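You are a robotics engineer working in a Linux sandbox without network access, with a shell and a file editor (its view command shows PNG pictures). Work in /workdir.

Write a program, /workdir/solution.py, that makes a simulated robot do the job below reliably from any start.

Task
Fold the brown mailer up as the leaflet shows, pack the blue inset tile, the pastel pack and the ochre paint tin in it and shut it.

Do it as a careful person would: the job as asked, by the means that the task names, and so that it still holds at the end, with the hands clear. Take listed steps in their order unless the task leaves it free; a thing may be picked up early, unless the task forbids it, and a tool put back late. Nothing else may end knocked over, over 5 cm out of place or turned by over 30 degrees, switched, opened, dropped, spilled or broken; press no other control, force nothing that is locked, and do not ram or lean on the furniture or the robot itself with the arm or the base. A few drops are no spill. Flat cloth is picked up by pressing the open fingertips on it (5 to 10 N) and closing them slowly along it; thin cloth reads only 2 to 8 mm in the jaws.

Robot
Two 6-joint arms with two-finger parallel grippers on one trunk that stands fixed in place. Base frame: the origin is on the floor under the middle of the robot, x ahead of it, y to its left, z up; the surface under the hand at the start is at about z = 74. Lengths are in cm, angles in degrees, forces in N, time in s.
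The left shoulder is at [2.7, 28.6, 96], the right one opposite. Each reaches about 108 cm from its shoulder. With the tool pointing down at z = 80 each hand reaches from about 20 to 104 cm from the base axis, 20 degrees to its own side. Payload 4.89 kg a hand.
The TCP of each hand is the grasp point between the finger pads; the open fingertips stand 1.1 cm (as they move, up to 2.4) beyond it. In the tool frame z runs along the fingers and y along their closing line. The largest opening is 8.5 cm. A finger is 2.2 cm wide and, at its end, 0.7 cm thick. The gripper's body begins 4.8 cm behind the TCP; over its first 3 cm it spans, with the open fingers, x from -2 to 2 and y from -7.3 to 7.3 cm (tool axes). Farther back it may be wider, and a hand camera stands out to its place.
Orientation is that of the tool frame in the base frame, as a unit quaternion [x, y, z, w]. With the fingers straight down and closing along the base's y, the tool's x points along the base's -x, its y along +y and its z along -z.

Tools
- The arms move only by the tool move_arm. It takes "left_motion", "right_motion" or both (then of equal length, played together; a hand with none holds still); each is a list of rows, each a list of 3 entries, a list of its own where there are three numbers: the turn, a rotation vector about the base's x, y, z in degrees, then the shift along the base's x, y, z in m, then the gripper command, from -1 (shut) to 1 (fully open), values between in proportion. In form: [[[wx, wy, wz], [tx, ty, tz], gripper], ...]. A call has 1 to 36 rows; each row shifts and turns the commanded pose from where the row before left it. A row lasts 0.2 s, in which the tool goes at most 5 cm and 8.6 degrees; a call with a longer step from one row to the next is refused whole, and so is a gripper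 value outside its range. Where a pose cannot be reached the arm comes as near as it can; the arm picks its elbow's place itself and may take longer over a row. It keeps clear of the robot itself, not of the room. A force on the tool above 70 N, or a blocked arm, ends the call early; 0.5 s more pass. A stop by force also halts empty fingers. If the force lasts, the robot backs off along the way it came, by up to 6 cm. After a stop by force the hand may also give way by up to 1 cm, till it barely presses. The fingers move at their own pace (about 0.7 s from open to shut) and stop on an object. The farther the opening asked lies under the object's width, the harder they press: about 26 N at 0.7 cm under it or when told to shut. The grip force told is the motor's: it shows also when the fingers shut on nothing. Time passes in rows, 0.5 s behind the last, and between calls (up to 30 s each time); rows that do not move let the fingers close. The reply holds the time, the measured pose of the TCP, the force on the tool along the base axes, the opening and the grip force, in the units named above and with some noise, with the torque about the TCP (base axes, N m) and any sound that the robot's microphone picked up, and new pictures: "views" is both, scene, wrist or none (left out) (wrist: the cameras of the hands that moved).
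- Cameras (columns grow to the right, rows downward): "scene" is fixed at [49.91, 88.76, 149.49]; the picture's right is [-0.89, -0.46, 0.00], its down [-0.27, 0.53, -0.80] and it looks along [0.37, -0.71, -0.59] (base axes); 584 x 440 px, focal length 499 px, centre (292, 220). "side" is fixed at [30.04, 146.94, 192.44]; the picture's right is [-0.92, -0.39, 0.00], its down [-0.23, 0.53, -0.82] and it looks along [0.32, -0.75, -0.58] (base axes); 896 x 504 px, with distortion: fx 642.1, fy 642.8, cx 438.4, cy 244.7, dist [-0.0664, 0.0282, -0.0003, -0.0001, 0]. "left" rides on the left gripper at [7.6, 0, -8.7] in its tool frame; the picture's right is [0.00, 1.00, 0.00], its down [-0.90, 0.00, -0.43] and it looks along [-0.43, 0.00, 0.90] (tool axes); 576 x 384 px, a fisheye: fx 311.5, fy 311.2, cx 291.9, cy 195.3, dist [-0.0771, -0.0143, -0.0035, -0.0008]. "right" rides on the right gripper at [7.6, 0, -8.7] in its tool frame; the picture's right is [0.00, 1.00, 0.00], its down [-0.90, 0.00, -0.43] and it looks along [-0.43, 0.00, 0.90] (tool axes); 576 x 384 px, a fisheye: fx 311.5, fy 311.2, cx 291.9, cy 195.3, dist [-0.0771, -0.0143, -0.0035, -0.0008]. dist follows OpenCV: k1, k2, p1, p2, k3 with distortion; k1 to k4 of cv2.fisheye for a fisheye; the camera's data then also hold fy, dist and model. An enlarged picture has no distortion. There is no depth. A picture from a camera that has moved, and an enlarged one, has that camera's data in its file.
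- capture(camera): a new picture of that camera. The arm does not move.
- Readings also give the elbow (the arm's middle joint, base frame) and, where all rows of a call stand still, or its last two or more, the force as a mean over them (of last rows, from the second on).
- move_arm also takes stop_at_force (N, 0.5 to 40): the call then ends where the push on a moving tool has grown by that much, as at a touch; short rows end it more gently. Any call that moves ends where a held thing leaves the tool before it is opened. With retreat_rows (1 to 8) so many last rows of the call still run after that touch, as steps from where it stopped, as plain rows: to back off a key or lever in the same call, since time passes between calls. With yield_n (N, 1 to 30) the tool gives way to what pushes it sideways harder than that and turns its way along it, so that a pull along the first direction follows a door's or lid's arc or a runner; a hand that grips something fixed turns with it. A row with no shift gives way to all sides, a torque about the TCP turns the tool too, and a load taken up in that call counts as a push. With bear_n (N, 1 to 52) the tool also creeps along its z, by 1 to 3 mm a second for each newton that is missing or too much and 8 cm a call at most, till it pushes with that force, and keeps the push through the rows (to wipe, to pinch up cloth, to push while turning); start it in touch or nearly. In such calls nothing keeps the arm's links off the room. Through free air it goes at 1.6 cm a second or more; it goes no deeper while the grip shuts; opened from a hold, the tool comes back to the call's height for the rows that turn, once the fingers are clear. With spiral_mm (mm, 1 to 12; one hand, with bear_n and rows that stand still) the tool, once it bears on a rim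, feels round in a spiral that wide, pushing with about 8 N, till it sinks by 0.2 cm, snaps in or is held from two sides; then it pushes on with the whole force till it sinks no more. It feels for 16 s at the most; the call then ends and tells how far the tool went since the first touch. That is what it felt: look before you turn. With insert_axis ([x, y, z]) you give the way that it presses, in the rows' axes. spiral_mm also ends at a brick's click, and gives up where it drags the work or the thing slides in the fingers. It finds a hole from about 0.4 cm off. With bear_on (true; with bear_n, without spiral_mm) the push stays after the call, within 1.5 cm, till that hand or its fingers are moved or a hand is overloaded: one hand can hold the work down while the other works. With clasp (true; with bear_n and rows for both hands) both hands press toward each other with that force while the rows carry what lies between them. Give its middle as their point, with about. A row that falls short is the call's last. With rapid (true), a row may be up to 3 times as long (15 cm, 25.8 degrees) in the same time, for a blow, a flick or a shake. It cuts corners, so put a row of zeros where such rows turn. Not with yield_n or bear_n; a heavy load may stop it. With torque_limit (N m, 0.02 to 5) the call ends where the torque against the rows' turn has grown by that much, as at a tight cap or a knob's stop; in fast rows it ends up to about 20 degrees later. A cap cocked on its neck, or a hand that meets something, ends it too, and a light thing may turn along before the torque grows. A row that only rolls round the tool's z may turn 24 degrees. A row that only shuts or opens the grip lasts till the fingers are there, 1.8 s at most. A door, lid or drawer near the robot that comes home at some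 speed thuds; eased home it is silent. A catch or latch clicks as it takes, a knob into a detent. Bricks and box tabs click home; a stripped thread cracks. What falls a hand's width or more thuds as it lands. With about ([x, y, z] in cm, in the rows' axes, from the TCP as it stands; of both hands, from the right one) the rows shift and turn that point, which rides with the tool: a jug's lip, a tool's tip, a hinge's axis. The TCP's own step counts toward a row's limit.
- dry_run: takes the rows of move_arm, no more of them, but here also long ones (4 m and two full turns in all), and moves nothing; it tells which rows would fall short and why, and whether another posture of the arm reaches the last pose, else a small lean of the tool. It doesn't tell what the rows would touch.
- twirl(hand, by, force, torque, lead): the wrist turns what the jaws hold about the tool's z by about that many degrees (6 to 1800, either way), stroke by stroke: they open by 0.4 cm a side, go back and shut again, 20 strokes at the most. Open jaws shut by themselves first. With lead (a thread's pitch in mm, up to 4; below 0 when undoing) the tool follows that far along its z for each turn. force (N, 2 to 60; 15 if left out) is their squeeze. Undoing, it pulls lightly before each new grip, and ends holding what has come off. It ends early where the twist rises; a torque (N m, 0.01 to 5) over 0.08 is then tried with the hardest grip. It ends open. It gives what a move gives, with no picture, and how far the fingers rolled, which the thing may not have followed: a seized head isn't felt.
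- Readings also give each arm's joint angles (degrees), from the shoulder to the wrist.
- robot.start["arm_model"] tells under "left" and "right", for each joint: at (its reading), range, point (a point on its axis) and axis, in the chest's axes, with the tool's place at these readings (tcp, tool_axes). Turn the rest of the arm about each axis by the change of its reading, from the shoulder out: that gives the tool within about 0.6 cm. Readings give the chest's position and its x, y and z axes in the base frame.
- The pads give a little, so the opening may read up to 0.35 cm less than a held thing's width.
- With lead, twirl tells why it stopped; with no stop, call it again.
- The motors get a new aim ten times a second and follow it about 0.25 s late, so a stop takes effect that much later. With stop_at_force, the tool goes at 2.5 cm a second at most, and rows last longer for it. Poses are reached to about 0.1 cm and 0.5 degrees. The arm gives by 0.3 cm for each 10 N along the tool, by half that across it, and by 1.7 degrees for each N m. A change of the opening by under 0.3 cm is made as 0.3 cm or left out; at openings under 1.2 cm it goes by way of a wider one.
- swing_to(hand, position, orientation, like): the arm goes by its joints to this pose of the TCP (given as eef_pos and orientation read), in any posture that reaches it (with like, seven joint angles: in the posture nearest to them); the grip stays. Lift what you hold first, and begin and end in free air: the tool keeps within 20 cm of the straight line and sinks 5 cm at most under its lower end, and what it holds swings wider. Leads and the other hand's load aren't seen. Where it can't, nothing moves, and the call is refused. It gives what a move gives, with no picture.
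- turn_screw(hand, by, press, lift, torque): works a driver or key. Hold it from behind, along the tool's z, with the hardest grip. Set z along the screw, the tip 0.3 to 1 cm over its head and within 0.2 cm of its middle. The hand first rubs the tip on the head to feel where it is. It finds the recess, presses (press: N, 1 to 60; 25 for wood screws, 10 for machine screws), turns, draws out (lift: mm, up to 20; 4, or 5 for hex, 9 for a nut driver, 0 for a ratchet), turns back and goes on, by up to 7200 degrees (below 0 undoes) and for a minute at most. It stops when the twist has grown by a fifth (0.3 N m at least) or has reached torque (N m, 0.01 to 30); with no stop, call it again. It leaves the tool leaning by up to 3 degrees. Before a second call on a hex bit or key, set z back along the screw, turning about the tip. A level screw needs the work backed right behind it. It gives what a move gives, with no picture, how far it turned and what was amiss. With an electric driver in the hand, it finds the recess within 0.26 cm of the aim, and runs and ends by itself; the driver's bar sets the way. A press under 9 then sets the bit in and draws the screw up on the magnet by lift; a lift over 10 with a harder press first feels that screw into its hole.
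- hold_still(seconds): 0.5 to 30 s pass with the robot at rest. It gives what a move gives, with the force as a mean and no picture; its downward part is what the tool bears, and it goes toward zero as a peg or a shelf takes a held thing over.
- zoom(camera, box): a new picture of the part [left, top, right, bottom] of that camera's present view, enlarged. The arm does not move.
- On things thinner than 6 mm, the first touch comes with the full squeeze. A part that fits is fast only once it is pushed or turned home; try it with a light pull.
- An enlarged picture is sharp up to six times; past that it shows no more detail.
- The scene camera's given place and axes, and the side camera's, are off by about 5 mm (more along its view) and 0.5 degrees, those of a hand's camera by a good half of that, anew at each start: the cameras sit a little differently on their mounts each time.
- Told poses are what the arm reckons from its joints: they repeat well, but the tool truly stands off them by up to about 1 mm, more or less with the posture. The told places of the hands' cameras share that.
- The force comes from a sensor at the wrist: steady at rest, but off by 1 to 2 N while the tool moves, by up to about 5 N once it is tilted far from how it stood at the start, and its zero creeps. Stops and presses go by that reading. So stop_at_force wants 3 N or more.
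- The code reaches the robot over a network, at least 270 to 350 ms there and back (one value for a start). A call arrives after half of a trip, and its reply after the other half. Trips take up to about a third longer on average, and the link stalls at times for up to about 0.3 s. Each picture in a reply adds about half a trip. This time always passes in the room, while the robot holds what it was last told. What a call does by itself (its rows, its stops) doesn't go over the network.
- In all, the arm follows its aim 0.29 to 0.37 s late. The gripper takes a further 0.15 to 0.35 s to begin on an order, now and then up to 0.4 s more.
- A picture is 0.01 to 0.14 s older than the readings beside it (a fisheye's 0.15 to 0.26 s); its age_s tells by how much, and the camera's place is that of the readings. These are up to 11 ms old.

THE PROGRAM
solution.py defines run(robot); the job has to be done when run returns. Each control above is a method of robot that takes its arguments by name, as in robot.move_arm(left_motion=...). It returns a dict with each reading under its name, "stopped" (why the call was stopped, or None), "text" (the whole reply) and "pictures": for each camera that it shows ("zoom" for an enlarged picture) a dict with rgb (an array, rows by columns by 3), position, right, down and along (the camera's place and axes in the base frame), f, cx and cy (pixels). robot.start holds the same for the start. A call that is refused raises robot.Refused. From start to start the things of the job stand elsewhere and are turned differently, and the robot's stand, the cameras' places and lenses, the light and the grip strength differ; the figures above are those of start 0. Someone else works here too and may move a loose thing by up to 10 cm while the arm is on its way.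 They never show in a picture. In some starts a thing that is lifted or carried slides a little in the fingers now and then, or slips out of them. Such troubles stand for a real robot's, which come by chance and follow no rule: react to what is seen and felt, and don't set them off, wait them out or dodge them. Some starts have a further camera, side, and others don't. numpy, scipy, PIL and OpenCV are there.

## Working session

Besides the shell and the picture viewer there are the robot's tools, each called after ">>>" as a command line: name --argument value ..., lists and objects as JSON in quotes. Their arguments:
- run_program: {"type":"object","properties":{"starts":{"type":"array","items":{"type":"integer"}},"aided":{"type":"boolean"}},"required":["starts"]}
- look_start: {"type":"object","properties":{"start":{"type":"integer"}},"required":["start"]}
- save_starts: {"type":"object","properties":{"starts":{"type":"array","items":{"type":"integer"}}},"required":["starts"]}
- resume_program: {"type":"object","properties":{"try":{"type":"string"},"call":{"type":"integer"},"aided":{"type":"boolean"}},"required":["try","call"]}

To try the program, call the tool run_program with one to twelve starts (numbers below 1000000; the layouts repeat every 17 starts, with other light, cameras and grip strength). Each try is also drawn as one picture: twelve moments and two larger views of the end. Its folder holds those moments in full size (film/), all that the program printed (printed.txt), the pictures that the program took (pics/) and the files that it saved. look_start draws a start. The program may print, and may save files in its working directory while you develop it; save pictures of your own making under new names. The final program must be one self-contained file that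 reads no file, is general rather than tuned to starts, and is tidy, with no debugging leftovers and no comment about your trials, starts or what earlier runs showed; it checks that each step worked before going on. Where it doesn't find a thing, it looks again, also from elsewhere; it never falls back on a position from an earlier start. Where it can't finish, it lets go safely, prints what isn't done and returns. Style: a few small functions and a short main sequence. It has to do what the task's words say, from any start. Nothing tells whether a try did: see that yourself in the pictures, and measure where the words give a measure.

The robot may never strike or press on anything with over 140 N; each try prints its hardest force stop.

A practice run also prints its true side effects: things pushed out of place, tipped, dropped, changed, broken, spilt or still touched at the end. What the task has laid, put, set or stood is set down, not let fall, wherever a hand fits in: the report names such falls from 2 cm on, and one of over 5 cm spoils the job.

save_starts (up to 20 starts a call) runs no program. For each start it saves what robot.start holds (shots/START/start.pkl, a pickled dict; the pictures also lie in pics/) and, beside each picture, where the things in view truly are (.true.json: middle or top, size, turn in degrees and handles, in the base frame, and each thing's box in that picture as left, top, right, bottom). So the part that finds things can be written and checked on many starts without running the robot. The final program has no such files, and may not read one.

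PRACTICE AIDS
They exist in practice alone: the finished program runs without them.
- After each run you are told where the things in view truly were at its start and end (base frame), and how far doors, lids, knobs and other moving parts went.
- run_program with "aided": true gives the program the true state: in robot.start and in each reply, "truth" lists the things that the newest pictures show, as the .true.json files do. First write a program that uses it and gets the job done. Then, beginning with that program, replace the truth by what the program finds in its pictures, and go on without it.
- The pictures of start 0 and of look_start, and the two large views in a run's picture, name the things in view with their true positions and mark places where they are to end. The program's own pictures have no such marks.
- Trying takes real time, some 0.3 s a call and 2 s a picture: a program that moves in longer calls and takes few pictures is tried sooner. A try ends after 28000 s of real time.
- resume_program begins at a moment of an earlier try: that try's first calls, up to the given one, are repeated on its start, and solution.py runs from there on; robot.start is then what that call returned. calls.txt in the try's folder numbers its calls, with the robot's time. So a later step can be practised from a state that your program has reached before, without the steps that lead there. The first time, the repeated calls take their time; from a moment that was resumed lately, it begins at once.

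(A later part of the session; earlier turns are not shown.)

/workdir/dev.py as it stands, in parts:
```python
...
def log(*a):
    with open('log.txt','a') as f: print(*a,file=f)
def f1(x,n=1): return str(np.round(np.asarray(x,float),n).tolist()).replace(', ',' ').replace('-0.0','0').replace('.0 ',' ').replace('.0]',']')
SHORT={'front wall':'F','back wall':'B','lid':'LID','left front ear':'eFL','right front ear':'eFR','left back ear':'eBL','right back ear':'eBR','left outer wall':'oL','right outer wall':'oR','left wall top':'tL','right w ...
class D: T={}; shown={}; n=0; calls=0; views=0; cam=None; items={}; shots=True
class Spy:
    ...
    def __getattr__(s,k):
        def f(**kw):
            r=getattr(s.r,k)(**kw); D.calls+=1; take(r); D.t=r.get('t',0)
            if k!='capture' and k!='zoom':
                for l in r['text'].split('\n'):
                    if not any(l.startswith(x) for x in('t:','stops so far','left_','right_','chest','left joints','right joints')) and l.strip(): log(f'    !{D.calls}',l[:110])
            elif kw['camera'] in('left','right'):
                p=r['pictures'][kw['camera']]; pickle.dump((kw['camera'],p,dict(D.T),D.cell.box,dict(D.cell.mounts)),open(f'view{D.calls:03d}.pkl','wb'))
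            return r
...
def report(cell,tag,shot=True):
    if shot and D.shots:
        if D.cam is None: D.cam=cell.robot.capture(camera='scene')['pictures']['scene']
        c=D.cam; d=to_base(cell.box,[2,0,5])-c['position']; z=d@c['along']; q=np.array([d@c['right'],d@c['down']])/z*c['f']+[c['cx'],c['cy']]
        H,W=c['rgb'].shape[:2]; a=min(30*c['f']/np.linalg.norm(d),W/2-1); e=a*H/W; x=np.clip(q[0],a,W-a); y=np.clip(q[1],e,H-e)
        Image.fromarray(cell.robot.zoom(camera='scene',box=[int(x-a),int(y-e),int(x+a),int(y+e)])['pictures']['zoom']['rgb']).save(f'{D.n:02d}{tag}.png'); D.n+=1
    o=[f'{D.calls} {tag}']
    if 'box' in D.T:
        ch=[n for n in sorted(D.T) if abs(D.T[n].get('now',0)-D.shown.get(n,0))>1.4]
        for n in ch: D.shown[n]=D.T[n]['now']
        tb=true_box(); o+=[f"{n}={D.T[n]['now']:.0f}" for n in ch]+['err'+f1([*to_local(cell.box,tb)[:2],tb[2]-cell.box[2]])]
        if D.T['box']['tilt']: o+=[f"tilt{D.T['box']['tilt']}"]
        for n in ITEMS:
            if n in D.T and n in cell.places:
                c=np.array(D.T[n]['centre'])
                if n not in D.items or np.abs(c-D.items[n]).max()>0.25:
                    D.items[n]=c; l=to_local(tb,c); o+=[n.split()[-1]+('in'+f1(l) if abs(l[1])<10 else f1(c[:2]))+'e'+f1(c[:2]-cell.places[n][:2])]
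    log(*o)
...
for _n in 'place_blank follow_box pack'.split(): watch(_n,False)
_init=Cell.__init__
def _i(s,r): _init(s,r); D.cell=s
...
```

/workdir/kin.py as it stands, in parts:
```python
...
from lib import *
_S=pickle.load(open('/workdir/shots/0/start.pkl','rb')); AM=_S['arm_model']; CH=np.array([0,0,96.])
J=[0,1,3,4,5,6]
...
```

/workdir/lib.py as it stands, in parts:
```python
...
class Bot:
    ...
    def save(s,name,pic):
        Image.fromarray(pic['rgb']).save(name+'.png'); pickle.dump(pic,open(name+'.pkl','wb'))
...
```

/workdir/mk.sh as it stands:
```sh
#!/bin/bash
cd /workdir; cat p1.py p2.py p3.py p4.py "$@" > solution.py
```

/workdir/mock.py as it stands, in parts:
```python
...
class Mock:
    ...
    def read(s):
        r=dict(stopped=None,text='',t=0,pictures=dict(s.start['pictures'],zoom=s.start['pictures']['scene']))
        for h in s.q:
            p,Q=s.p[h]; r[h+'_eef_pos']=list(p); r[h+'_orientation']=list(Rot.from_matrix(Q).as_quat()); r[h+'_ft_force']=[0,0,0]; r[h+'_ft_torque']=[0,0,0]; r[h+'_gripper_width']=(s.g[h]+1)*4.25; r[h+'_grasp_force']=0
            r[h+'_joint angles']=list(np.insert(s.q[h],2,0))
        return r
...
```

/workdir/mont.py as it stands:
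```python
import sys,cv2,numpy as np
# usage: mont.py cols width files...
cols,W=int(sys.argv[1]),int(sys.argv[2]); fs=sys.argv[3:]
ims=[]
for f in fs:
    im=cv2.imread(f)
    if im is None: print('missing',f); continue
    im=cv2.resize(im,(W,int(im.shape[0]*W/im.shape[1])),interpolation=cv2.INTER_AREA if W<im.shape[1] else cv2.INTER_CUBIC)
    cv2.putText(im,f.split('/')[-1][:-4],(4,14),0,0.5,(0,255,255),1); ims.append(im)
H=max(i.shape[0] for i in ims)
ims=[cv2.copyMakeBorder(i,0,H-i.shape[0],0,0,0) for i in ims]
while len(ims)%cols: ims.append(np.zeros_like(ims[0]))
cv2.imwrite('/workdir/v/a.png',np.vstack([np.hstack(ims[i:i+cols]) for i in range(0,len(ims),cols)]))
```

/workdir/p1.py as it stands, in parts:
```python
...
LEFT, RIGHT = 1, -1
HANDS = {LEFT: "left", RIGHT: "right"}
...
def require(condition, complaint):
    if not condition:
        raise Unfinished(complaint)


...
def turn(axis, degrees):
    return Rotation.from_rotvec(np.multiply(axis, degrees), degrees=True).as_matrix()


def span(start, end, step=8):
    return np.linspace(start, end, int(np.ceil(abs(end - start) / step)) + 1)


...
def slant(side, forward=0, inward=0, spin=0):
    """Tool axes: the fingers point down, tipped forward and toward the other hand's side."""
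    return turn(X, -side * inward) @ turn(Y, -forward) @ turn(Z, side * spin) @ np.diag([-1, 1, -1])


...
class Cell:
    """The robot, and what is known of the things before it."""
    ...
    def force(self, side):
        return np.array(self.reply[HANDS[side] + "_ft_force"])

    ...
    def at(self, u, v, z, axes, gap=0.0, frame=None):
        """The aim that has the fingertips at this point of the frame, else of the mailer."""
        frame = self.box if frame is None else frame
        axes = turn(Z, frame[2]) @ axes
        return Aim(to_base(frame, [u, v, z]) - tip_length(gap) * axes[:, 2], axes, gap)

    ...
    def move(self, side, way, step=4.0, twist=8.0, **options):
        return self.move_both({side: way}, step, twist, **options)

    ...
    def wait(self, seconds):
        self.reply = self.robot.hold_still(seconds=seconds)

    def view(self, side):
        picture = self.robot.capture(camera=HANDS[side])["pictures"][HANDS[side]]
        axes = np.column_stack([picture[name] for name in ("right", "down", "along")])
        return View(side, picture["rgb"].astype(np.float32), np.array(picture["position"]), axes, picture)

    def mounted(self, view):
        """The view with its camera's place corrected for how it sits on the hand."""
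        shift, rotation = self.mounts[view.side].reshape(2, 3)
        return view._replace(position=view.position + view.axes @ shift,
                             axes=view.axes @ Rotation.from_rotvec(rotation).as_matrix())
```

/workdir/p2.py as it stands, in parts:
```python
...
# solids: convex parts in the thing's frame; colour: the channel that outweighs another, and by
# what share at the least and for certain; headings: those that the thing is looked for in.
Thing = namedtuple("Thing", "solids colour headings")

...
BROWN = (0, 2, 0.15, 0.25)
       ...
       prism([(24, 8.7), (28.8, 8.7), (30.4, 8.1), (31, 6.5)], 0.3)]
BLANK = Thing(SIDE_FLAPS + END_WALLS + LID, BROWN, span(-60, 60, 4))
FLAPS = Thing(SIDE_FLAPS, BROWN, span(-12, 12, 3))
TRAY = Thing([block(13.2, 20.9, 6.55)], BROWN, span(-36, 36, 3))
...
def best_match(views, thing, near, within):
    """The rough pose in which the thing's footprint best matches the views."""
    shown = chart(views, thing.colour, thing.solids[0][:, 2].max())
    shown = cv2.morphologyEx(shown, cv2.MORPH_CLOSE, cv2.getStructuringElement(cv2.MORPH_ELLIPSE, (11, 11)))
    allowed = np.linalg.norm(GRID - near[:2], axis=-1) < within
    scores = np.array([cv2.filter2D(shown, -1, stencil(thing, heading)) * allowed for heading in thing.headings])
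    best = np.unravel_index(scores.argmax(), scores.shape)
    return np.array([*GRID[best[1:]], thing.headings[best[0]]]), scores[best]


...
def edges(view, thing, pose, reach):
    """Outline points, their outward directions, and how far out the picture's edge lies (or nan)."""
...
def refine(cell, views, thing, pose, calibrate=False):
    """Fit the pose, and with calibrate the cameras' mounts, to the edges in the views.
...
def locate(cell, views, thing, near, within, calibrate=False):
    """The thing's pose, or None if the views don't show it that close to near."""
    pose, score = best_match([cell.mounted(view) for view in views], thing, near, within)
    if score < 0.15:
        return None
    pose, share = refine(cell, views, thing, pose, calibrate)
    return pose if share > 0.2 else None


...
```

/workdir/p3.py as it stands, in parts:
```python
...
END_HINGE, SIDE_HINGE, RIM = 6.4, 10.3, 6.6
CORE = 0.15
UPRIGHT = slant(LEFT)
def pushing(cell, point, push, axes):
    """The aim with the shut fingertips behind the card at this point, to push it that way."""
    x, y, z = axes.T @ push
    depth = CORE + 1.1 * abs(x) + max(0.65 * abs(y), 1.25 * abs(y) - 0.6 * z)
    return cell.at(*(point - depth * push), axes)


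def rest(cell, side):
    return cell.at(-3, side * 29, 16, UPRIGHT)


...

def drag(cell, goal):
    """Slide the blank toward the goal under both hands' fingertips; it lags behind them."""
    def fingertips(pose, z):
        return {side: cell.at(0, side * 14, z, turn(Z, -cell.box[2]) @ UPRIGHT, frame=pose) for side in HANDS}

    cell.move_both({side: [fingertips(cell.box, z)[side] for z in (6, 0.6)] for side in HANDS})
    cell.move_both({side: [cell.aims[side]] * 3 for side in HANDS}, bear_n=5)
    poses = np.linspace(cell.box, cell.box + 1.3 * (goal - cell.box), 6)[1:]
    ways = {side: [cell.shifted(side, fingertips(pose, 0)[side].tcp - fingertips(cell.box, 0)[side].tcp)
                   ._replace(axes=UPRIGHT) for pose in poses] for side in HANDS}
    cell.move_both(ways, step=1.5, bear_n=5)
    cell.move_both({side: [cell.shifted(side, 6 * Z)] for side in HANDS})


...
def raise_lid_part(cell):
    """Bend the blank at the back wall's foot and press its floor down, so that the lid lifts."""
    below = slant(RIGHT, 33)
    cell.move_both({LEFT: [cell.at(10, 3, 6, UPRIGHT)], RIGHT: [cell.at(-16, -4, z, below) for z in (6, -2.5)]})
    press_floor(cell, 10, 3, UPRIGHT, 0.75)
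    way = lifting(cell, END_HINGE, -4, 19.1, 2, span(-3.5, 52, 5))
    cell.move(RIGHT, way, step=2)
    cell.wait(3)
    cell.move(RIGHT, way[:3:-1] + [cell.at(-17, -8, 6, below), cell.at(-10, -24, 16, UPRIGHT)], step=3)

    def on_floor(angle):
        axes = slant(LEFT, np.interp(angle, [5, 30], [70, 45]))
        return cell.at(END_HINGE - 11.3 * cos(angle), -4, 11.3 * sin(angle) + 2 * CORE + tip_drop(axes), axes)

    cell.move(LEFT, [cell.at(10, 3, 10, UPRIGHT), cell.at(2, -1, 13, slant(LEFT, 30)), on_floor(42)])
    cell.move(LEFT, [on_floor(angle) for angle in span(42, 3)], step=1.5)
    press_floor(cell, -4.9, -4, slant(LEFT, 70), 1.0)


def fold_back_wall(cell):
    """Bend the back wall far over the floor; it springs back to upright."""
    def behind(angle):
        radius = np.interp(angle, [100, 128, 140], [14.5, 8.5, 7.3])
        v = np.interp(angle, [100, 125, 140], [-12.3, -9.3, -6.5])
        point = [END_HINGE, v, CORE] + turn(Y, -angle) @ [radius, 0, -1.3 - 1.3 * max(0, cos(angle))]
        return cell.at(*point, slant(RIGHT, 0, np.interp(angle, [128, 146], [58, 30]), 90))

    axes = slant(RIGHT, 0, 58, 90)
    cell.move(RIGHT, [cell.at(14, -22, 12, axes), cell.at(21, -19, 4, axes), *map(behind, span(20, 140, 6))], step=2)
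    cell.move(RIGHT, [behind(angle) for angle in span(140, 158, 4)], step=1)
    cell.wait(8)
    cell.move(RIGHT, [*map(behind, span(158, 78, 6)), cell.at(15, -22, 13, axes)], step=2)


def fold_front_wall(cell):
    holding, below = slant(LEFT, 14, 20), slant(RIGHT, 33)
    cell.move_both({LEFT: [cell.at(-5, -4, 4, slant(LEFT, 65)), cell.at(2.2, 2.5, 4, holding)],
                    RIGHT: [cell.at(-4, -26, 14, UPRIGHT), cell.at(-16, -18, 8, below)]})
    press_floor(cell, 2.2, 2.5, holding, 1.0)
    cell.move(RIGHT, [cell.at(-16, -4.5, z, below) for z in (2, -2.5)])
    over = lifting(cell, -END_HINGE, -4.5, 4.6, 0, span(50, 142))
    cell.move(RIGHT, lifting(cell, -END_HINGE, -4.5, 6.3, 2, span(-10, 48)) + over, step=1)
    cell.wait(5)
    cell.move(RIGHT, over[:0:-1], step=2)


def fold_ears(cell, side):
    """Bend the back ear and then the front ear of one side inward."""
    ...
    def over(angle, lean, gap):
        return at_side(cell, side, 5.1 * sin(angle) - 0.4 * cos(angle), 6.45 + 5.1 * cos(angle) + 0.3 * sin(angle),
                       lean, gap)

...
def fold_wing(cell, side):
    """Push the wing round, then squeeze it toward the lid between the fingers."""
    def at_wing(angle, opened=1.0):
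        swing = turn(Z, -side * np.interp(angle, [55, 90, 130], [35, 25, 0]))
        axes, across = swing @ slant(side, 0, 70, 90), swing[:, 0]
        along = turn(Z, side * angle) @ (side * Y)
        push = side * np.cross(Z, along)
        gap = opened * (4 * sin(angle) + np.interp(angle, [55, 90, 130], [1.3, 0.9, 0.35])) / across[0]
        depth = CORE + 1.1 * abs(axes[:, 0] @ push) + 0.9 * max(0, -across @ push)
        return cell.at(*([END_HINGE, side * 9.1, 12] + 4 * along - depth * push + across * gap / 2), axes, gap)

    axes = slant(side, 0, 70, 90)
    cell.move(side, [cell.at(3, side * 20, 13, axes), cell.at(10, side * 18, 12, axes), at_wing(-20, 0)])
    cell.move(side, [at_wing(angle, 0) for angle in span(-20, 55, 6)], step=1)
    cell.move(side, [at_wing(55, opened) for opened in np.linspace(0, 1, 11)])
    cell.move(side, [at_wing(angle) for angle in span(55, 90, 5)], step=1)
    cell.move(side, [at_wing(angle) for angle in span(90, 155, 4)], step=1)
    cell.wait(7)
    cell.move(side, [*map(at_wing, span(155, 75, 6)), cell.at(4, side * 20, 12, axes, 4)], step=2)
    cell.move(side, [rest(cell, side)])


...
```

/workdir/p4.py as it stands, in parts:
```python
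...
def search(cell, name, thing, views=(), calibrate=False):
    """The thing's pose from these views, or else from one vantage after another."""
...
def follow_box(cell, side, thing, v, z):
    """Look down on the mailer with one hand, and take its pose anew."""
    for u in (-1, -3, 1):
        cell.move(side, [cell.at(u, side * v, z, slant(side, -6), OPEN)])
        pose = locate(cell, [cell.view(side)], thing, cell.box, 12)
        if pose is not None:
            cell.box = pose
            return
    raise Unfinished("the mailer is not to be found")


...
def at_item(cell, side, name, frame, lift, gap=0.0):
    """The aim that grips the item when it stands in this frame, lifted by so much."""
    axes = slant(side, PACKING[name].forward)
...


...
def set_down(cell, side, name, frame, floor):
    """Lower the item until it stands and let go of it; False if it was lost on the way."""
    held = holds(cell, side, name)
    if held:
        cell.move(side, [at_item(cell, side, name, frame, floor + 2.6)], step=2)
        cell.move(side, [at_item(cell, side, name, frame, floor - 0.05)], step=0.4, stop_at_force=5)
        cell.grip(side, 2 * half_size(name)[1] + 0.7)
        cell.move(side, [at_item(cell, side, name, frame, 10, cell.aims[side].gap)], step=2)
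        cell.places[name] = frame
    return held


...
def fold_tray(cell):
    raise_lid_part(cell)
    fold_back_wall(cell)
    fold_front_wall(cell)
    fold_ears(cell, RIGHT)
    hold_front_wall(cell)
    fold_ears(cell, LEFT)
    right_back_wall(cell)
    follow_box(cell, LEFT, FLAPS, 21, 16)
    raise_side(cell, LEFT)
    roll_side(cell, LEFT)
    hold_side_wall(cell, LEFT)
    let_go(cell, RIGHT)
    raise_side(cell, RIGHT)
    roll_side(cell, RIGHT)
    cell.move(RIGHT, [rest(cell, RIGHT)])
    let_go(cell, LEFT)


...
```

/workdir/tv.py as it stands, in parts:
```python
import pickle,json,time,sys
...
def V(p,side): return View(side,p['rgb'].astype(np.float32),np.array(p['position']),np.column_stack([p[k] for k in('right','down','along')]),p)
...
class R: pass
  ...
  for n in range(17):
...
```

>>> run_program --starts '[10,12]' --aided true

```text
start 10: the program ran to its end; ended at 426 s after 189 calls; force stops 1, the hardest at 70 N; side effects: order box front is still touched; order pastels is still touched; picture: runs/036_start10/film.png
truly, at the start (base frame, cm): brown mailer middle [69.8, -6.6, 74.1], turned -85.0 degrees; blue inset tile middle [67.7, 30.1, 74.8], turned -88.0 degrees; brown mailer inside top [70.2, -6.6, 74.3], turned -85.0 degrees; pastel pack middle [71.6, -40.9, 74.8], turned -16.0 degrees; ochre paint tin middle [91.8, -38.0, 74.8], turned -88.0 degrees; brown mailer left inner wall middle [67.9, 13.7, 74.1], turned to 0.0 degrees (shut 90.0, open 0.0); brown mailer left front ear middle [59.2, 5.3, 74.1], turned to -0.0 degrees (shut 90.0, open 0.0); brown mailer left wall top middle [68.2, 10.3, 74.1], turned to 0.0 degrees (shut 90.0, open 0.0); brown mailer left outer wall middle [68.5, 6.8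, 74.1], turned to 0.0 degrees (shut 90.0, open 0.0); brown mailer right inner wall middle [71.6, -27.0, 74.1], turned to 0.0 degrees (shut 90.0, open 0.0); brown mailer left back ear middle [78.0, 7.0, 74.1], turned to 0.0 degrees (shut 90.0, open 0.0); brown mailer right wall top middle [71.3, -23.6, 74.1], turned to 0.0 degrees (shut 90.0, open 0.0); brown mailer right front ear middle [61.5, -20.3, 74.1], turned to -0.0 degrees (shut 90.0, open 0.0); brown mailer front wall middle [60.3, -7.5, 74.1], turned to 0.0 degrees (shut 90.0, open 0.0); brown mailer right outer wall middle [71.0, -20.1, 74.1], turned to 0.0 degrees (shut 90.0, open 0.0); brown mailer right back ear middle [80.3, -18.6, 74.1], turned to 0.0 degrees (shut 90.0, open 0.0)
truly, at the end (base frame, cm): brown mailer middle [67.4, -4.3, 74.1], turned -89.0 degrees; blue inset tile middle [64.6, -1.3, 75.1], turned -89.0 degrees; brown mailer inside top [67.8, -4.3, 74.3], turned -89.0 degrees; pastel pack middle [61.9, -7.8, 81.3], turned 1.0 degrees; ochre paint tin middle [70.5, -1.3, 75.1], turned -95.0 degrees; brown mailer front wall middle [61.1, -4.4, 77.3], turned to 91.1 degrees (shut 90.0, open 0.0); brown mailer right front ear middle [64.1, -14.4, 77.1], turned to 89.6 degrees (shut 90.0, open 0.0); brown mailer right wall top middle [67.5, -14.3, 80.5], turned to 90.0 degrees (shut 90.0, open 0.0); brown mailer right inner wall middle [67.5, -14.0, 77.3], turned to 89.4 degrees (shut 90.0, open 0.0); brown mailer right outer wall middle [67.5, -14.7, 77.3], turned to 89.5 degrees (shut 90.0, open 0.0); brown mailer lid middle [74.2, -4.2, 86.7], turned to 0.3 degrees (shut 90.0, open 0.0); brown mailer back wall middle [73.9, -4.3, 77.3], turned to 88.2 degrees (shut 90.0, open 0.0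); brown mailer left front ear middle [63.9, 5.7, 77.1], turned to 89.6 degrees (shut 90.0, open 0.0); brown mailer left wall top middle [67.3, 5.7, 80.5], turned to 87.4 degrees (shut 90.0, open 0.0); brown mailer left inner wall middle [67.3, 5.3, 77.4], turned to 92.0 degrees (shut 90.0, open 0.0); brown mailer right lid wing middle [74.3, -15.8, 86.8], turned to 1.1 degrees (shut 90.0, open 0.0)
truly, parts that move: brown mailer left inner wall turns from 90 (shut) to 0 (open) degrees: 0 at the start, 0 to 109.5 on the way, 92 at the end; brown mailer left front ear turns from 90 (shut) to 0 (open) degrees: -0 at the start, -6.2 to 159.4 on the way, 89.6 at the end; brown mailer left wall top turns from 90 (shut) to 0 (open) degrees: 0 at the start, 0 to 99.2 on the way, 87.4 at the end; brown mailer left outer wall turns from 90 (shut) to 0 (open) degrees: 0 at the start, 0 to 90.4 on the way, 89.6 at the end; brown mailer right inner wall turns from 90 (shut) to 0 (open) degrees: 0 at the start, 0 to 109.4 on the way, 89.4 at the end; brown mailer left back ear turns from 90 (shut) to 0 (open) degrees: 0 at the start, -42.5 to 143.7 on the way, 89.5 at the end; brown mailer right wall top turns from 90 (shut) to 0 (open) degrees: 0 at the start, 0 to 98.3 on the way, 90 at the end; brown mailer right front ear turns from 90 (shut) to 0 (open) degrees: -0 at the start, -6.2 to 156.9 on the way, 89.6 at the end
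Not finished: a hand met something hard.

start 12: the program ran to its end; ended at 514 s after 236 calls; force stops 0; side effects: none; picture: runs/036_start12/film.png
truly, at the start (base frame, cm): brown mailer middle [71.8, -5.8, 74.1], turned -67.0 degrees; blue inset tile middle [71.3, 36.5, 74.8], turned -48.0 degrees; brown mailer inside top [72.1, -5.7, 74.3], turned -67.0 degrees; pastel pack middle [73.9, -34.0, 74.8], turned -18.0 degrees; ochre paint tin middle [94.9, -19.9, 74.8], turned -124.0 degrees; brown mailer left inner wall middle [63.8, 13.0, 74.1], turned to 0.0 degrees (shut 90.0, open 0.0); brown mailer left wall top middle [65.1, 9.8, 74.1], turned to 0.0 degrees (shut 90.0, open 0.0); brown mailer left outer wall middle [66.5, 6.6, 74.1], turned to 0.0 degrees (shut 90.0, open 0.0); brown mailer right front ear middle [68.1, -21.4, 74.1], turned to -0.0 degrees (shut 90.0, open 0.0); brown mailer left front ear middle [58.1, 2.3, 74.1], turned to -0.0 degrees (shut 90.0, open 0.0); brown mailer left back ear middle [75.4, 9.7, 74.1], turned to 0.0 degrees (shut 90.0, open 0.0); brown mailer right inner wall middle [79.7, -24.6, 74.1], turned to 0.0 degrees (shut 90.0, open 0.0); brown mailer right wall top middle [78.4, -21.5, 74.1], turned to 0.0 degrees (shut 90.0, open 0.0); brown mailer right outer wall middle [77.0, -18.3, 74.1], turned to 0.0 degrees (shut 90.0, open 0.0); brown mailer front wall middle [63.0, -9.6, 74.1], turned to 0.0 degrees (shut 90.0, open 0.0); brown mailer left lid wing middle [84.8, 12.3, 74.1], turned to 0.0 degrees (shut 90.0, open 0.0)
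truly, at the end (base frame, cm): brown mailer middle [67.8, -4.4, 74.1], turned -88.0 degrees; blue inset tile middle [65.1, -1.3, 75.1], turned 2.0 degrees; brown mailer inside top [68.2, -4.3, 74.3], turned -88.0 degrees; pastel pack middle [72.9, -46.0, 74.8], turned -19.0 degrees; ochre paint tin middle [70.8, -1.3, 75.1], turned -133.0 degrees; brown mailer tuck flap middle [74.3, -4.1, 95.7], turned to -0.0 degrees (shut 90.0, open 0.0); brown mailer lid middle [74.3, -4.1, 86.7], turned to 1.1 degrees (shut 90.0, open 0.0); brown mailer left lid wing middle [73.8, 7.4, 86.8], turned to 1.1 degrees (shut 90.0, open 0.0); brown mailer right lid wing middle [74.7, -15.7, 86.8], turned to 1.1 degrees (shut 90.0, open 0.0); brown mailer left wall top middle [67.4, 5.7, 80.5], turned to 88.2 degrees (shut 90.0, open 0.0); brown mailer back wall middle [74.2, -4.1, 77.3], turned to 89.0 degrees (shut 90.0, open 0.0); brown mailer right wall top middle [68.2, -14.4, 80.5], turned to 90.1 degrees (shut 90.0, open 0.0); brown mailer left inner wall middle [67.4, 5.3, 77.4], turned to 91.2 degrees (shut 90.0, open 0.0); brown mailer front wall middle [61.4, -4.6, 77.3], turned to 89.8 degrees (shut 90.0, open 0.0); brown mailer left outer wall middle [67.4, 6.0, 77.3], turned to 89.6 degrees (shut 90.0, open 0.0); brown mailer left back ear middle [71.0, 5.8, 77.2], turned to 89.6 degrees (shut 90.0, open 0.0)
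truly, parts that move: brown mailer left inner wall turns from 90 (shut) to 0 (open) degrees: 0 at the start, 0 to 109.5 on the way, 91.2 at the end; brown mailer left wall top turns from 90 (shut) to 0 (open) degrees: 0 at the start, 0 to 99.5 on the way, 88.2 at the end; brown mailer left outer wall turns from 90 (shut) to 0 (open) degrees: 0 at the start, 0 to 90.4 on the way, 89.6 at the end; brown mailer right front ear turns from 90 (shut) to 0 (open) degrees: -0 at the start, -4.8 to 157.6 on the way, 89.6 at the end; brown mailer left front ear turns from 90 (shut) to 0 (open) degrees: -0 at the start, -4.8 to 158.2 on the way, 89.6 at the end; brown mailer left back ear turns from 90 (shut) to 0 (open) degrees: 0 at the start, -25 to 149.6 on the way, 89.6 at the end; brown mailer right inner wall turns from 90 (shut) to 0 (open) degrees: 0 at the start, 0 to 110.1 on the way, 89.3 at the end; brown mailer right wall top turns from 90 (shut) to 0 (open) degrees: 0 at the start, 0 to 98.6 on the way, 90.1 at the end
Not finished: the mailer is not to be found.
```

```bash
cd /workdir
cat > logs.sh <<'E'
#!/bin/bash
cd /workdir; n=${1:-$(ls -d runs/* | tail -1 | cut -c6-8)}; for d in runs/${n}_*; do echo "== $d"; cat $d/log.txt; grep -A12 Traceback $d/printed.txt; done
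E
chmod +x logs.sh; ./logs.sh
```

```text
== runs/036_start10
11 survey err[0.1 0 0.1] tin[91.8 -38]e[0.1 0.1] pack[71.6 -40.9]e[0.2 0.1] tile[67.7 30.1]e[0 0]
16 drag err[-1.5 2.4 -2.9]
24 drag err[-0.4 0.2 -0.8]
27 place_blank err[0.1 -0.1 0.5]
38 raise_lid_part B=20 err[0.1 -0.1 0.5]
44 fold_back_wall B=91 LID=2 eBR=-26 wR=2 err[0.1 -0.1 0.5]
52 fold_front_wall F=80 eBL=-26 err[0.2 -0.2 0.5]
61 fold_earsR F=74 eBR=-33 eFR=157 err[0.2 -0.1 1.5]
66 hold_front_wall B=87 F=90 eFR=92 err[0 -0.3 -0.5]
75 fold_earsL B=81 LID=0 eBL=84 eFL=94 err[0.1 -0.3 -0.5]
80 right_back_wall B=91 err[0.1 -0.3 -0.5]
82 follow_boxL err[0 -0.1 -0.4]
90 raise_sideL B=88 eBL=90 iL=12 oL=90 tL=78 err[-0.1 -0.1 -0.4]
    !94 stopped in row 1 (left hand): the held thing left the tool; the commanded pose is now the measured one
    !102 heard: click, click
105 roll_sideL eFL=90 iL=91 tL=88 err[-0.2 -0.1 -0.4]
109 hold_side_wallL err[-0.2 -0.1 -0.4]
119 raise_sideR eBR=-61 iR=12 oR=88 tR=79 err[-0.1 0 0.6]
    !121 stopped in row 9 (right hand): the held thing left the tool; the commanded pose is now the measured one
    !131 heard: click, click
134 roll_sideR eBR=-68 eFR=90 iR=89 oR=90 tR=90 err[-0.2 -0.1 0.6]
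150 set_downR err[-0.1 -0.1 0.6] tinin[3.1 2.9 1.1]e[-0.1 -0.1]
155 follow_boxR err[0.1 0 0.7]
157 pack err[0.1 0 0.7]
    !167 stopped in row 7 (left hand): the force on the tool changed by as much as was asked; the commanded pose now li
170 set_downL err[0.1 0 0.7] tilein[-2.7 3 1.1]e[-0.1 0]
177 follow_boxL err[6.3 -0.1 0.5]
179 pack err[6.3 -0.1 0.5]
    !188 stopped in row 3 (right hand): the force on the tool passed its limit at 70 N (the readings are from after the
FAIL set_downR a hand met something hard
189 set_downR err[6.3 -0.1 0.5] packin[-5.6 -3.4 7.3]e[-9.7 33.1]
FAIL pack a hand met something hard
189 pack err[6.3 -0.1 0.5]
box [61.1 -4.3 0.5] mounts [0 -0.12 -0.46 -0.28 -0.21 0.16] [0.22 0.07 -0.4 0.09 -0.16 0.07] t 0
== runs/036_start12
11 survey err[0 0 -0.1] tin[94.9 -19.9]e[-0.2 0.1] pack[73.9 -34]e[0 0] tile[71.3 36.5]e[0 -0.1]
23 set_downR err[0 0 -0.1] tin[84.1 -42.8]e[0.1 0]
35 set_downR err[0 0 -0.1] pack[72.9 -46]e[0.1 0]
40 drag err[-1.5 1.9 -11.1]
48 drag err[-0.8 0.7 -6]
56 drag err[-0.4 0 -2.4]
64 drag err[-0.2 0 -0.8]
72 drag err[-0.2 -0.1 -0.7]
75 place_blank err[0 0 0]
86 raise_lid_part B=20 err[0.1 -0.1 0]
92 fold_back_wall B=90 LID=2 eBR=-25 wR=2 err[0 -0.1 0]
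100 fold_front_wall B=89 F=80 eBL=-25 err[0.2 -0.2 1]
109 fold_earsR B=90 F=74 LID=-0 eBR=-33 eFR=158 err[0.2 -0.2 1]
114 hold_front_wall F=90 eFR=93 err[0.1 -0.2 0]
123 fold_earsL B=82 eBL=86 eFL=92 err[0.1 -0.3 0]
128 right_back_wall B=91 LID=2 err[0.1 -0.3 0]
130 follow_boxL err[0 -0.1 -0.1]
138 raise_sideL B=89 eBL=90 iL=12 oL=90 tL=77 err[-0.1 -0.1 -0.1]
    !149 heard: click, click
152 roll_sideL eFL=90 iL=90 tL=89 err[-0.1 -0.1 -0.1]
156 hold_side_wallL err[-0.1 -0.1 -0.1]
166 raise_sideR eBR=-63 iR=12 oR=88 tR=80 err[0 0 -0.1]
    !177 heard: click, click
180 roll_sideR eBR=-69 eFR=90 iR=89 oR=90 tR=90 err[0 0 -0.1]
196 set_downR err[0 -0.1 -0.1] tinin[3.1 3 1.1]e[0 -0.1]
203 follow_boxR err[6.2 -0.2 -0.4]
    !209 stopped in row 4 (left hand): the force on the tool changed by as much as was asked; the commanded pose now li
214 follow_boxL err[-0.1 -0.2 -0.3]
216 pack err[-0.1 -0.2 -0.3]
229 set_downL err[-0.1 -0.2 -0.3] tilein[-2.6 3.2 1.1]e[0 0]
FAIL follow_boxL the mailer is not to be found
236 follow_boxL err[-0.1 -0.2 -0.3]
FAIL pack the mailer is not to be found
236 pack err[-0.1 -0.2 -0.3]
box [67.9 -4.2 2.3] mounts [07 -0.14 0.13 0.24 -0.13 06] [-0.14 0.06 -0.12 0.38 02 0.38] t 0
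```

```bash
cd /workdir/runs/036_start10 && ls *.png *.pkl | tr '\n' ' ' && python3 ../../mont.py 4 440 *fold_front_wall.png *fold_earsR.png *hold_front*.png *fold_earsL.png *raise_sideR.png *roll_sideR.png *set_downL.png $(ls *set_downR.png | tail -1)
```

```text
00survey.png 01drag.png 02drag.png 03raise_lid_part.png 04fold_back_wall.png 05fold_front_wall.png 06fold_earsR.png 07hold_front_wall.png 08fold_earsL.png 09right_back_wall.png 10raise_sideL.png 11roll_sideL.png 12hold_side_wallL.png 13raise_sideR.png 14roll_sideR.png 15set_downR.png 16set_downL.png 17set_downR.png film.png view002.pkl view003.pkl view005.pkl view006.pkl view008.pkl view009.pkl view018.pkl view019.pkl view026.pkl view027.pkl view082.pkl view139.pkl view153.pkl view155.pkl view156.pkl view159.pkl view173.pkl view175.pkl view177.pkl view178.pkl view181.pkl 
```

View /workdir/v/a.png

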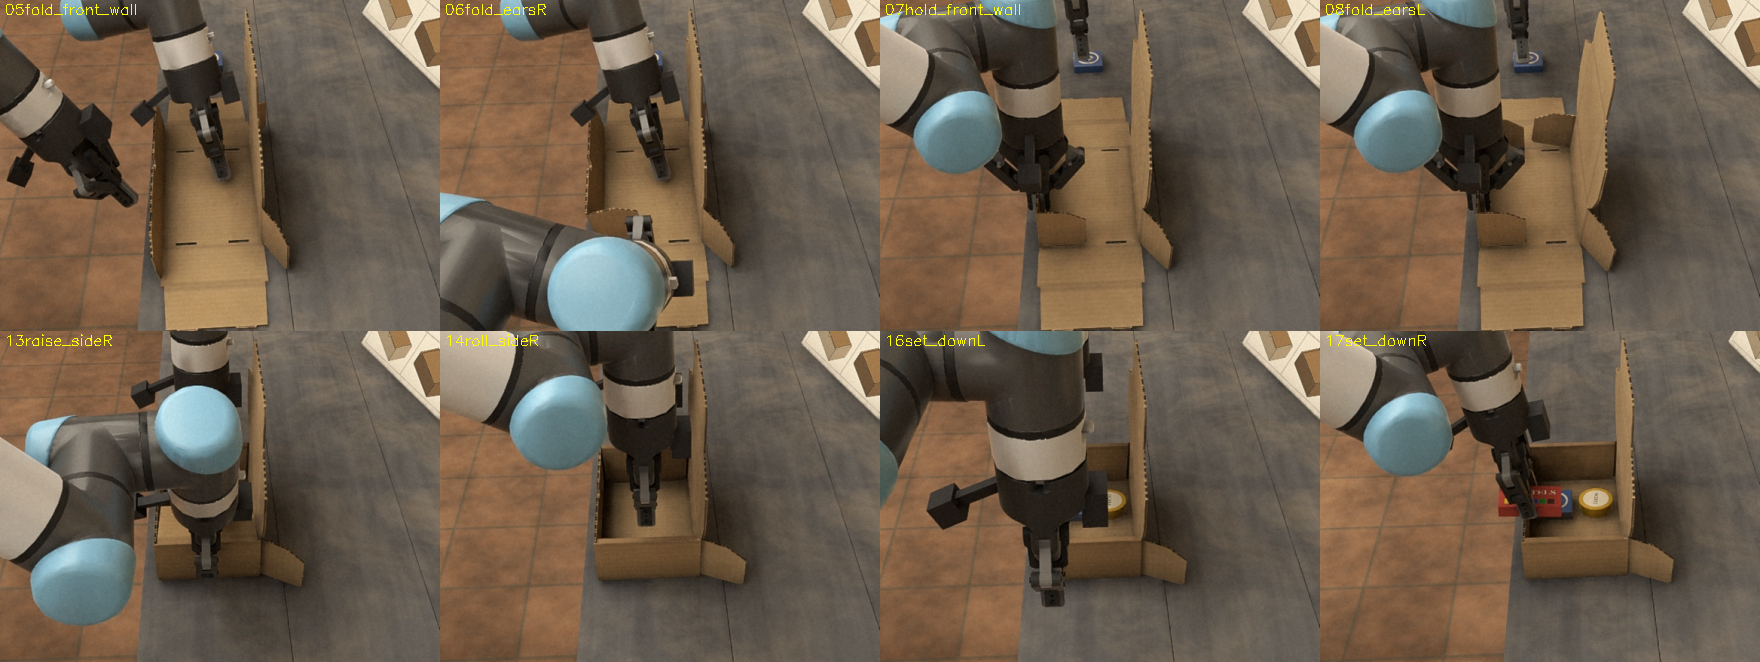

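```bash
cd /workdir && cat > ov.py <<'E'
from tv import *
from PIL import Image
import glob
def pix(view,points):
    x,y,z=np.moveaxis((points-view.position)@view.axes,-1,0); l=view.lens; r=np.hypot(x,y)+1e-9; a=np.arctan2(r,z); s=a*np.polyval([*l['dist'][::-1],1],a**2)/r
    return np.stack([l['f']*s*x+l['cx'],l['fy']*s*y+l['cy']],-1)
def load(f):
    cam,p,T,box,mounts=pickle.load(open(f,'rb')); r=R(); r.start=pickle.load(open('/workdir/shots/0/start.pkl','rb')); c=Cell(r); c.mounts=mounts; c.box=box
    tb=np.array([*T['box']['centre'][:2],T['box']['yaw']+90]) if 'box' in T else box
    return c,V(p,LEFT if cam=='left' else RIGHT),T,tb
def draw(c,v,thing,pose,reach=.4,txt=''):
    v=c.mounted(v); im=v.rgb.astype(np.uint8).copy()
    if thing:
        P,N,g=edges(v,thing,pose,reach)
        for q,e in zip(pix(v,P),g): cv2.circle(im,(int(q[0]),int(q[1])),0,(255,0,255) if np.isnan(e) else (0,255,0) if abs(e)<.2 else (255,255,0),-1)
    cv2.putText(im,txt,(5,15),0,.5,(0,255,255)); return im
def sheet(ims,cols=3):
    ims=ims+[ims[0]*0]*(-len(ims)%cols); Image.fromarray(np.vstack([np.hstack(ims[i:i+cols]) for i in range(0,len(ims),cols)])).save('/workdir/v/a.png')
E
python3 - <<'E'
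from ov import *
ims=[]
for f,th in (('10/view082',FLAPS),('10/view155',TRAY),('10/view177',TRAY),('12/view203',TRAY),('12/view214',TRAY),('12/view236',TRAY)):
    c,v,T,tb=load(f'runs/036_start{f}.pkl'); ims.append(draw(c,v,th,tb,txt=f))
sheet(ims)
E
```

```text
(no output)
```

View /workdir/v/a.png

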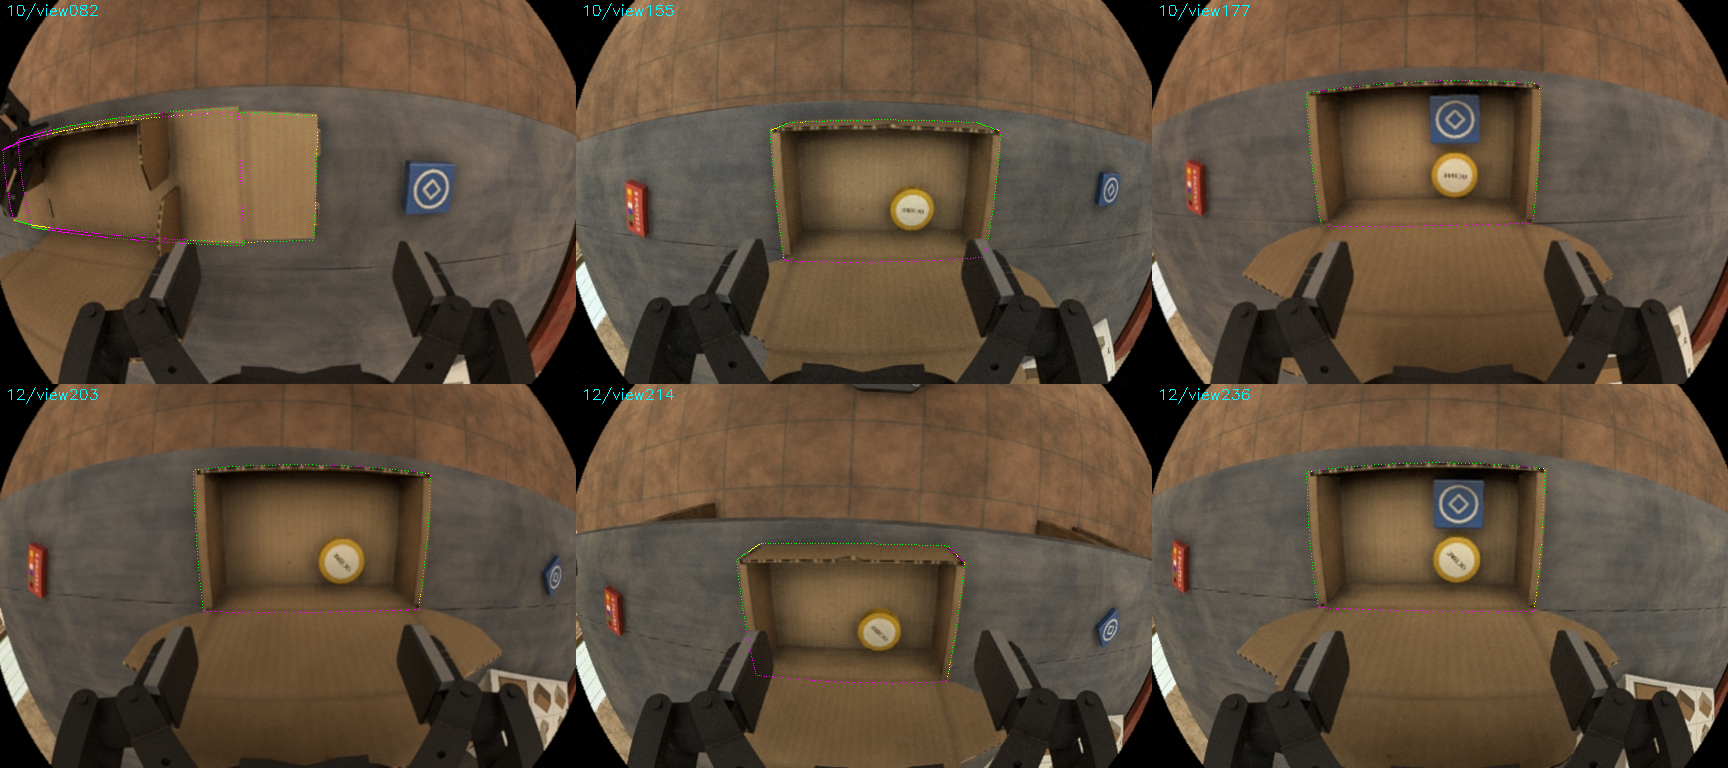

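```bash
cd /workdir && cat > ed.py <<'E'
def sub(f,a,b,n=1):
    s=open(f).read(); assert s.count(a)>=1,(f,a); assert n==0 or s.count(a)==n,(f,a,s.count(a)); open(f,'w').write(s.replace(a,b))
def fn(f,name,new):
    """replace top-level def"""
    import re
    s=open(f).read(); m=re.search(r'^def '+name+r'\(.*?(?=^\S|\Z)',s,re.S|re.M); assert m,name
    i=m.start(); j=s.index('\n',i)
    k=re.search(r'^(?=[^\s)])',s[j+1:],re.M); e=j+1+k.start() if k else len(s)
    open(f,'w').write(s[:i]+(new.strip('\n')+('\n\n\n' if k else '\n') if new.strip() else '')+s[e:])
E
python3 - <<'E'
from ed import *
sub('p2.py','''# what share at the least and for certain; headings: those that the thing is looked for in.
Thing = namedtuple("Thing", "solids colour headings")''','''# what share at the least and for certain; headings: those that the thing is looked for in;
# share: how much of the solids' outlines has to show.
Thing = namedtuple("Thing", "solids colour headings share", defaults=[0.5])''')
sub('p2.py','span(-60, 60, 4))','span(-60, 60, 4), 0.18)')
sub('p2.py','span(-12, 12, 3))','span(-12, 12, 3), 0.18)')
sub('p2.py','''    shown = cv2.morphologyEx(''','''    if thing.colour != BROWN:
        shown = cv2.morphologyEx(''')
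sub('p2.py','share > 0.2 else','share > thing.share else')
sub('p4.py','for u in (-1, -3, 1):','for u in (-2, -4, 0):')
fn('p3.py','fold_ears','''
def fold_ear(cell, side, end):
    """Bend an ear of the back wall (end 1) or of the front wall (end -1) inward."""
    up = turn(Y, 4 if end > 0 else -10) @ Z
    pivot, way = [end * END_HINGE, side * 10, CORE] + 2.2 * up, []
    for angle in span(-54 if end > 0 else -25, 155, 11):
        along = turn(up, end * side * angle) @ (side * Y)
        axes = slant(side, 5, 35) if end < 0 else \\
            slant(side, np.interp(angle, [0, 70], [0, 17]), np.interp(angle, [50, 120], [52, 40]))
        way.append(pushing(cell, pivot + 4.2 * along, end * side * np.cross(up, along), axes))
    outside = slant(side, 5, 45)
    cell.move(side, [cell.at(0, side * 22, 8, outside), cell.at(0.5 + end * 12, side * 21, 7, outside)])
    if end > 0:
        cell.move(side, [cell.at(12.5, side * 13.5, 3.5, slant(side, 0, 52))])
    cell.move(side, way[:1])
    cell.move(side, way, step=1.5)
    felt = set_crease(cell, side, 5, way[:-9:-1])
    cell.move(side, way[-9:-11:-1] + [cell.at(0, side * 22, 8, outside)], step=2)
    require(felt > 0.0, f"a {HANDS[side]} ear was not folded")
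''')
sub('p3.py','''def drag(cell''','''def set_crease(cell, side, seconds, way_back):
    """Hold the card bent until its crease has set, and back off; return how hard it pushed."""
    cell.wait(seconds)
    loaded = cell.force(side)
    cell.move(side, way_back, step=2)
    cell.wait(0.5)
    return np.linalg.norm(loaded - cell.force(side))


def drag(cell''')
sub('p3.py','''    cell.wait(8)
    cell.move(RIGHT, [*map(behind, span(158, 78, 6)), cell.at(15, -22, 13, axes)], step=2)
''','''    felt = set_crease(cell, RIGHT, 8, [behind(angle) for angle in span(158, 78, 6)])
    cell.move(RIGHT, [cell.at(15, -22, 13, axes)], step=2)
    require(felt > 0.0, "the back wall was not folded")
''')
sub('p3.py','''    cell.wait(5)
    cell.move(RIGHT, over[:0:-1], step=2)
''','''    require(set_crease(cell, RIGHT, 5, over[:0:-1]) > 0.0, "the front wall was not folded")
''')
sub('p3.py','''    cell.wait(3)
    cell.move(RIGHT, way[:3:-1] + [cell.at(-17, -8, 6, below), cell.at(-10, -24, 16, UPRIGHT)], step=3)
''','''    felt = set_crease(cell, RIGHT, 3, way[:3:-1])
    cell.move(RIGHT, [cell.at(-17, -8, 6, below), cell.at(-10, -24, 16, UPRIGHT)], step=3)
    require(felt > 0.0, "the blank was not lifted")
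''')
sub('p3.py','''    cell.wait(7)
    cell.move(side, [*map(at_wing, span(155, 75, 6)), cell.at(4, side * 20, 12, axes, 4)], step=2)
    cell.move(side, [rest(cell, side)])
''','''    set_crease(cell, side, 7, [at_wing(angle) for angle in span(155, 75, 6)])
    cell.move(side, [cell.at(4, side * 20, 12, axes, 4)], step=2)
    cell.move(side, [rest(cell, side)])
''')
sub('p4.py','    fold_ears(cell, RIGHT)\n','    fold_ear(cell, RIGHT, 1)\n    fold_ear(cell, RIGHT, -1)\n')
sub('p4.py','    fold_ears(cell, LEFT)\n','    fold_ear(cell, LEFT, 1)\n    fold_ear(cell, LEFT, -1)\n')
sub('p4.py','''        cell.move(side, [at_item(cell, side, name, frame, floor + 2.6)], step=2)
        cell.move(side, [at_item(cell, side, name, frame, floor - 0.05)], step=0.4, stop_at_force=5)
''','''        cell.move(side, [at_item(cell, side, name, frame, floor - 0.05)], step=0.5, stop_at_force=5)
''')
sub('dev.py','fold_ears','fold_ear')
sub('dev.py','''_init=Cell.__init__''','''_sc=set_crease
def set_crease(cell,*a):
    r=_sc(cell,*a); D.felt=f'felt{r:.1f}'; return r
D.felt=''
_init=Cell.__init__''')
sub('dev.py',"o=[f'{D.calls} {tag}']","o=[f'{D.calls} {tag}',D.felt]; D.felt=''")
sub('dev.py',""".replace('-0.0','0').replace('.0 ',' ').replace('.0]',']')""",""".replace('.0 ',' ').replace('.0]',']')""")
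sub('dev.py',"D.t=r.get('t',0)","D.t=r.get('t',0) or D.t")
sub('dev.py',"class D: ","class D: t=0; ")
E
python3 - <<'E'
from ov import *
for f in ('10/view082','12/view130','10/view153','10/view155','10/view173','10/view175','10/view177','12/view199','12/view201','12/view203','12/view214','12/view232','12/view234','12/view236'):
    try: c,v,T,tb=load(f'runs/036_start{f}.pkl')
    except FileNotFoundError: print(f,'-'); continue
    th=FLAPS if f[-3:] in('082','130') else TRAY
    p,sc=best_match([c.mounted(v)],th,tb[:2]+[3,3],12); q,sh=refine(c,[v],th,p); print(f,f1(p-tb),f1(q-tb,2),f'{sc:.2f} {sh:.2f}')
E
```

```text
10/view082 [0.1, 0.3, 0.0] [-0.04, 0.06, 0.4] 0.69 0.32
12/view130 [0.2, 0.4, 1.0] [0.01, 0.1, 0.06] 0.64 0.33
10/view153 [-0.2, -0.1, -1.0] [-0.11, -0.02, -0.59] 0.64 0.70
10/view155 [-0.6, -0.1, -1.0] [-0.08, -0.0, -0.7] 0.64 0.70
10/view173 [-0.2, -0.1, -1.0] [0.02, 0.04, -0.55] 0.60 0.70
10/view175 [-0.6, -0.1, -1.0] [0.01, 0.05, -0.68] 0.60 0.69
10/view177 [0.2, -0.1, -1.0] [0.04, 0.07, -0.61] 0.53 0.60
12/view199 [-0.2, -0.0, -2.0] [0.03, 0.17, 0.26] 0.65 0.60
12/view201 [-0.6, -0.0, -2.0] [0.07, 0.14, 0.21] 0.65 0.67
12/view203 [0.2, -0.0, -2.0] [0.04, 0.14, 0.21] 0.61 0.60
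12/view214 [-1.4, -0.0, -2.0] [0.07, 0.16, 0.29] 0.63 0.59
12/view232 [0.2, -0.0, 1.0] [-0.03, 0.16, 0.37] 0.55 0.62
12/view234 [-0.6, -0.0, -2.0] [-0.02, 0.15, 0.28] 0.58 0.70
12/view236 [0.2, -0.0, -2.0] [0.04, 0.17, 0.24] 0.51 0.64
```

```bash
cd /workdir && ./mk.sh dev.py && python3 mock3.py 8 3 | grep -v "left table': (0.8"
```

```text
start 8
  park ochre paint tin [84.0, -33.0, -88.0] -> [84.0, -48.0, 0.0]
call 37 line ['fold_tray:834', 'fold_front_wall:429'] {'arms': (2.1, (24, 'cam', 'link'))}
call 38 line ['fold_front_wall:430', 'set_crease:360'] {'arms': (2.1, (0, 'cam', 'link'))}
call 53 line ['fold_tray:837', 'hold_front_wall:470'] {'arms': (2.2, (2, 'link', 'w2'))}
calls 199
start 3
  park ochre paint tin [89.0, -35.0, -98.0] -> [84.0, -41.0, 0.0]
  park pastel pack [68.0, -34.0, -1.0] -> [68.0, -44.0, 0.0]
call 46 line ['fold_tray:834', 'fold_front_wall:429'] {'arms': (2.1, (24, 'cam', 'link'))}
call 47 line ['fold_front_wall:430', 'set_crease:360'] {'arms': (2.1, (0, 'cam', 'link'))}
call 62 line ['fold_tray:837', 'hold_front_wall:470'] {'arms': (2.2, (2, 'link', 'w2'))}
calls 208
```

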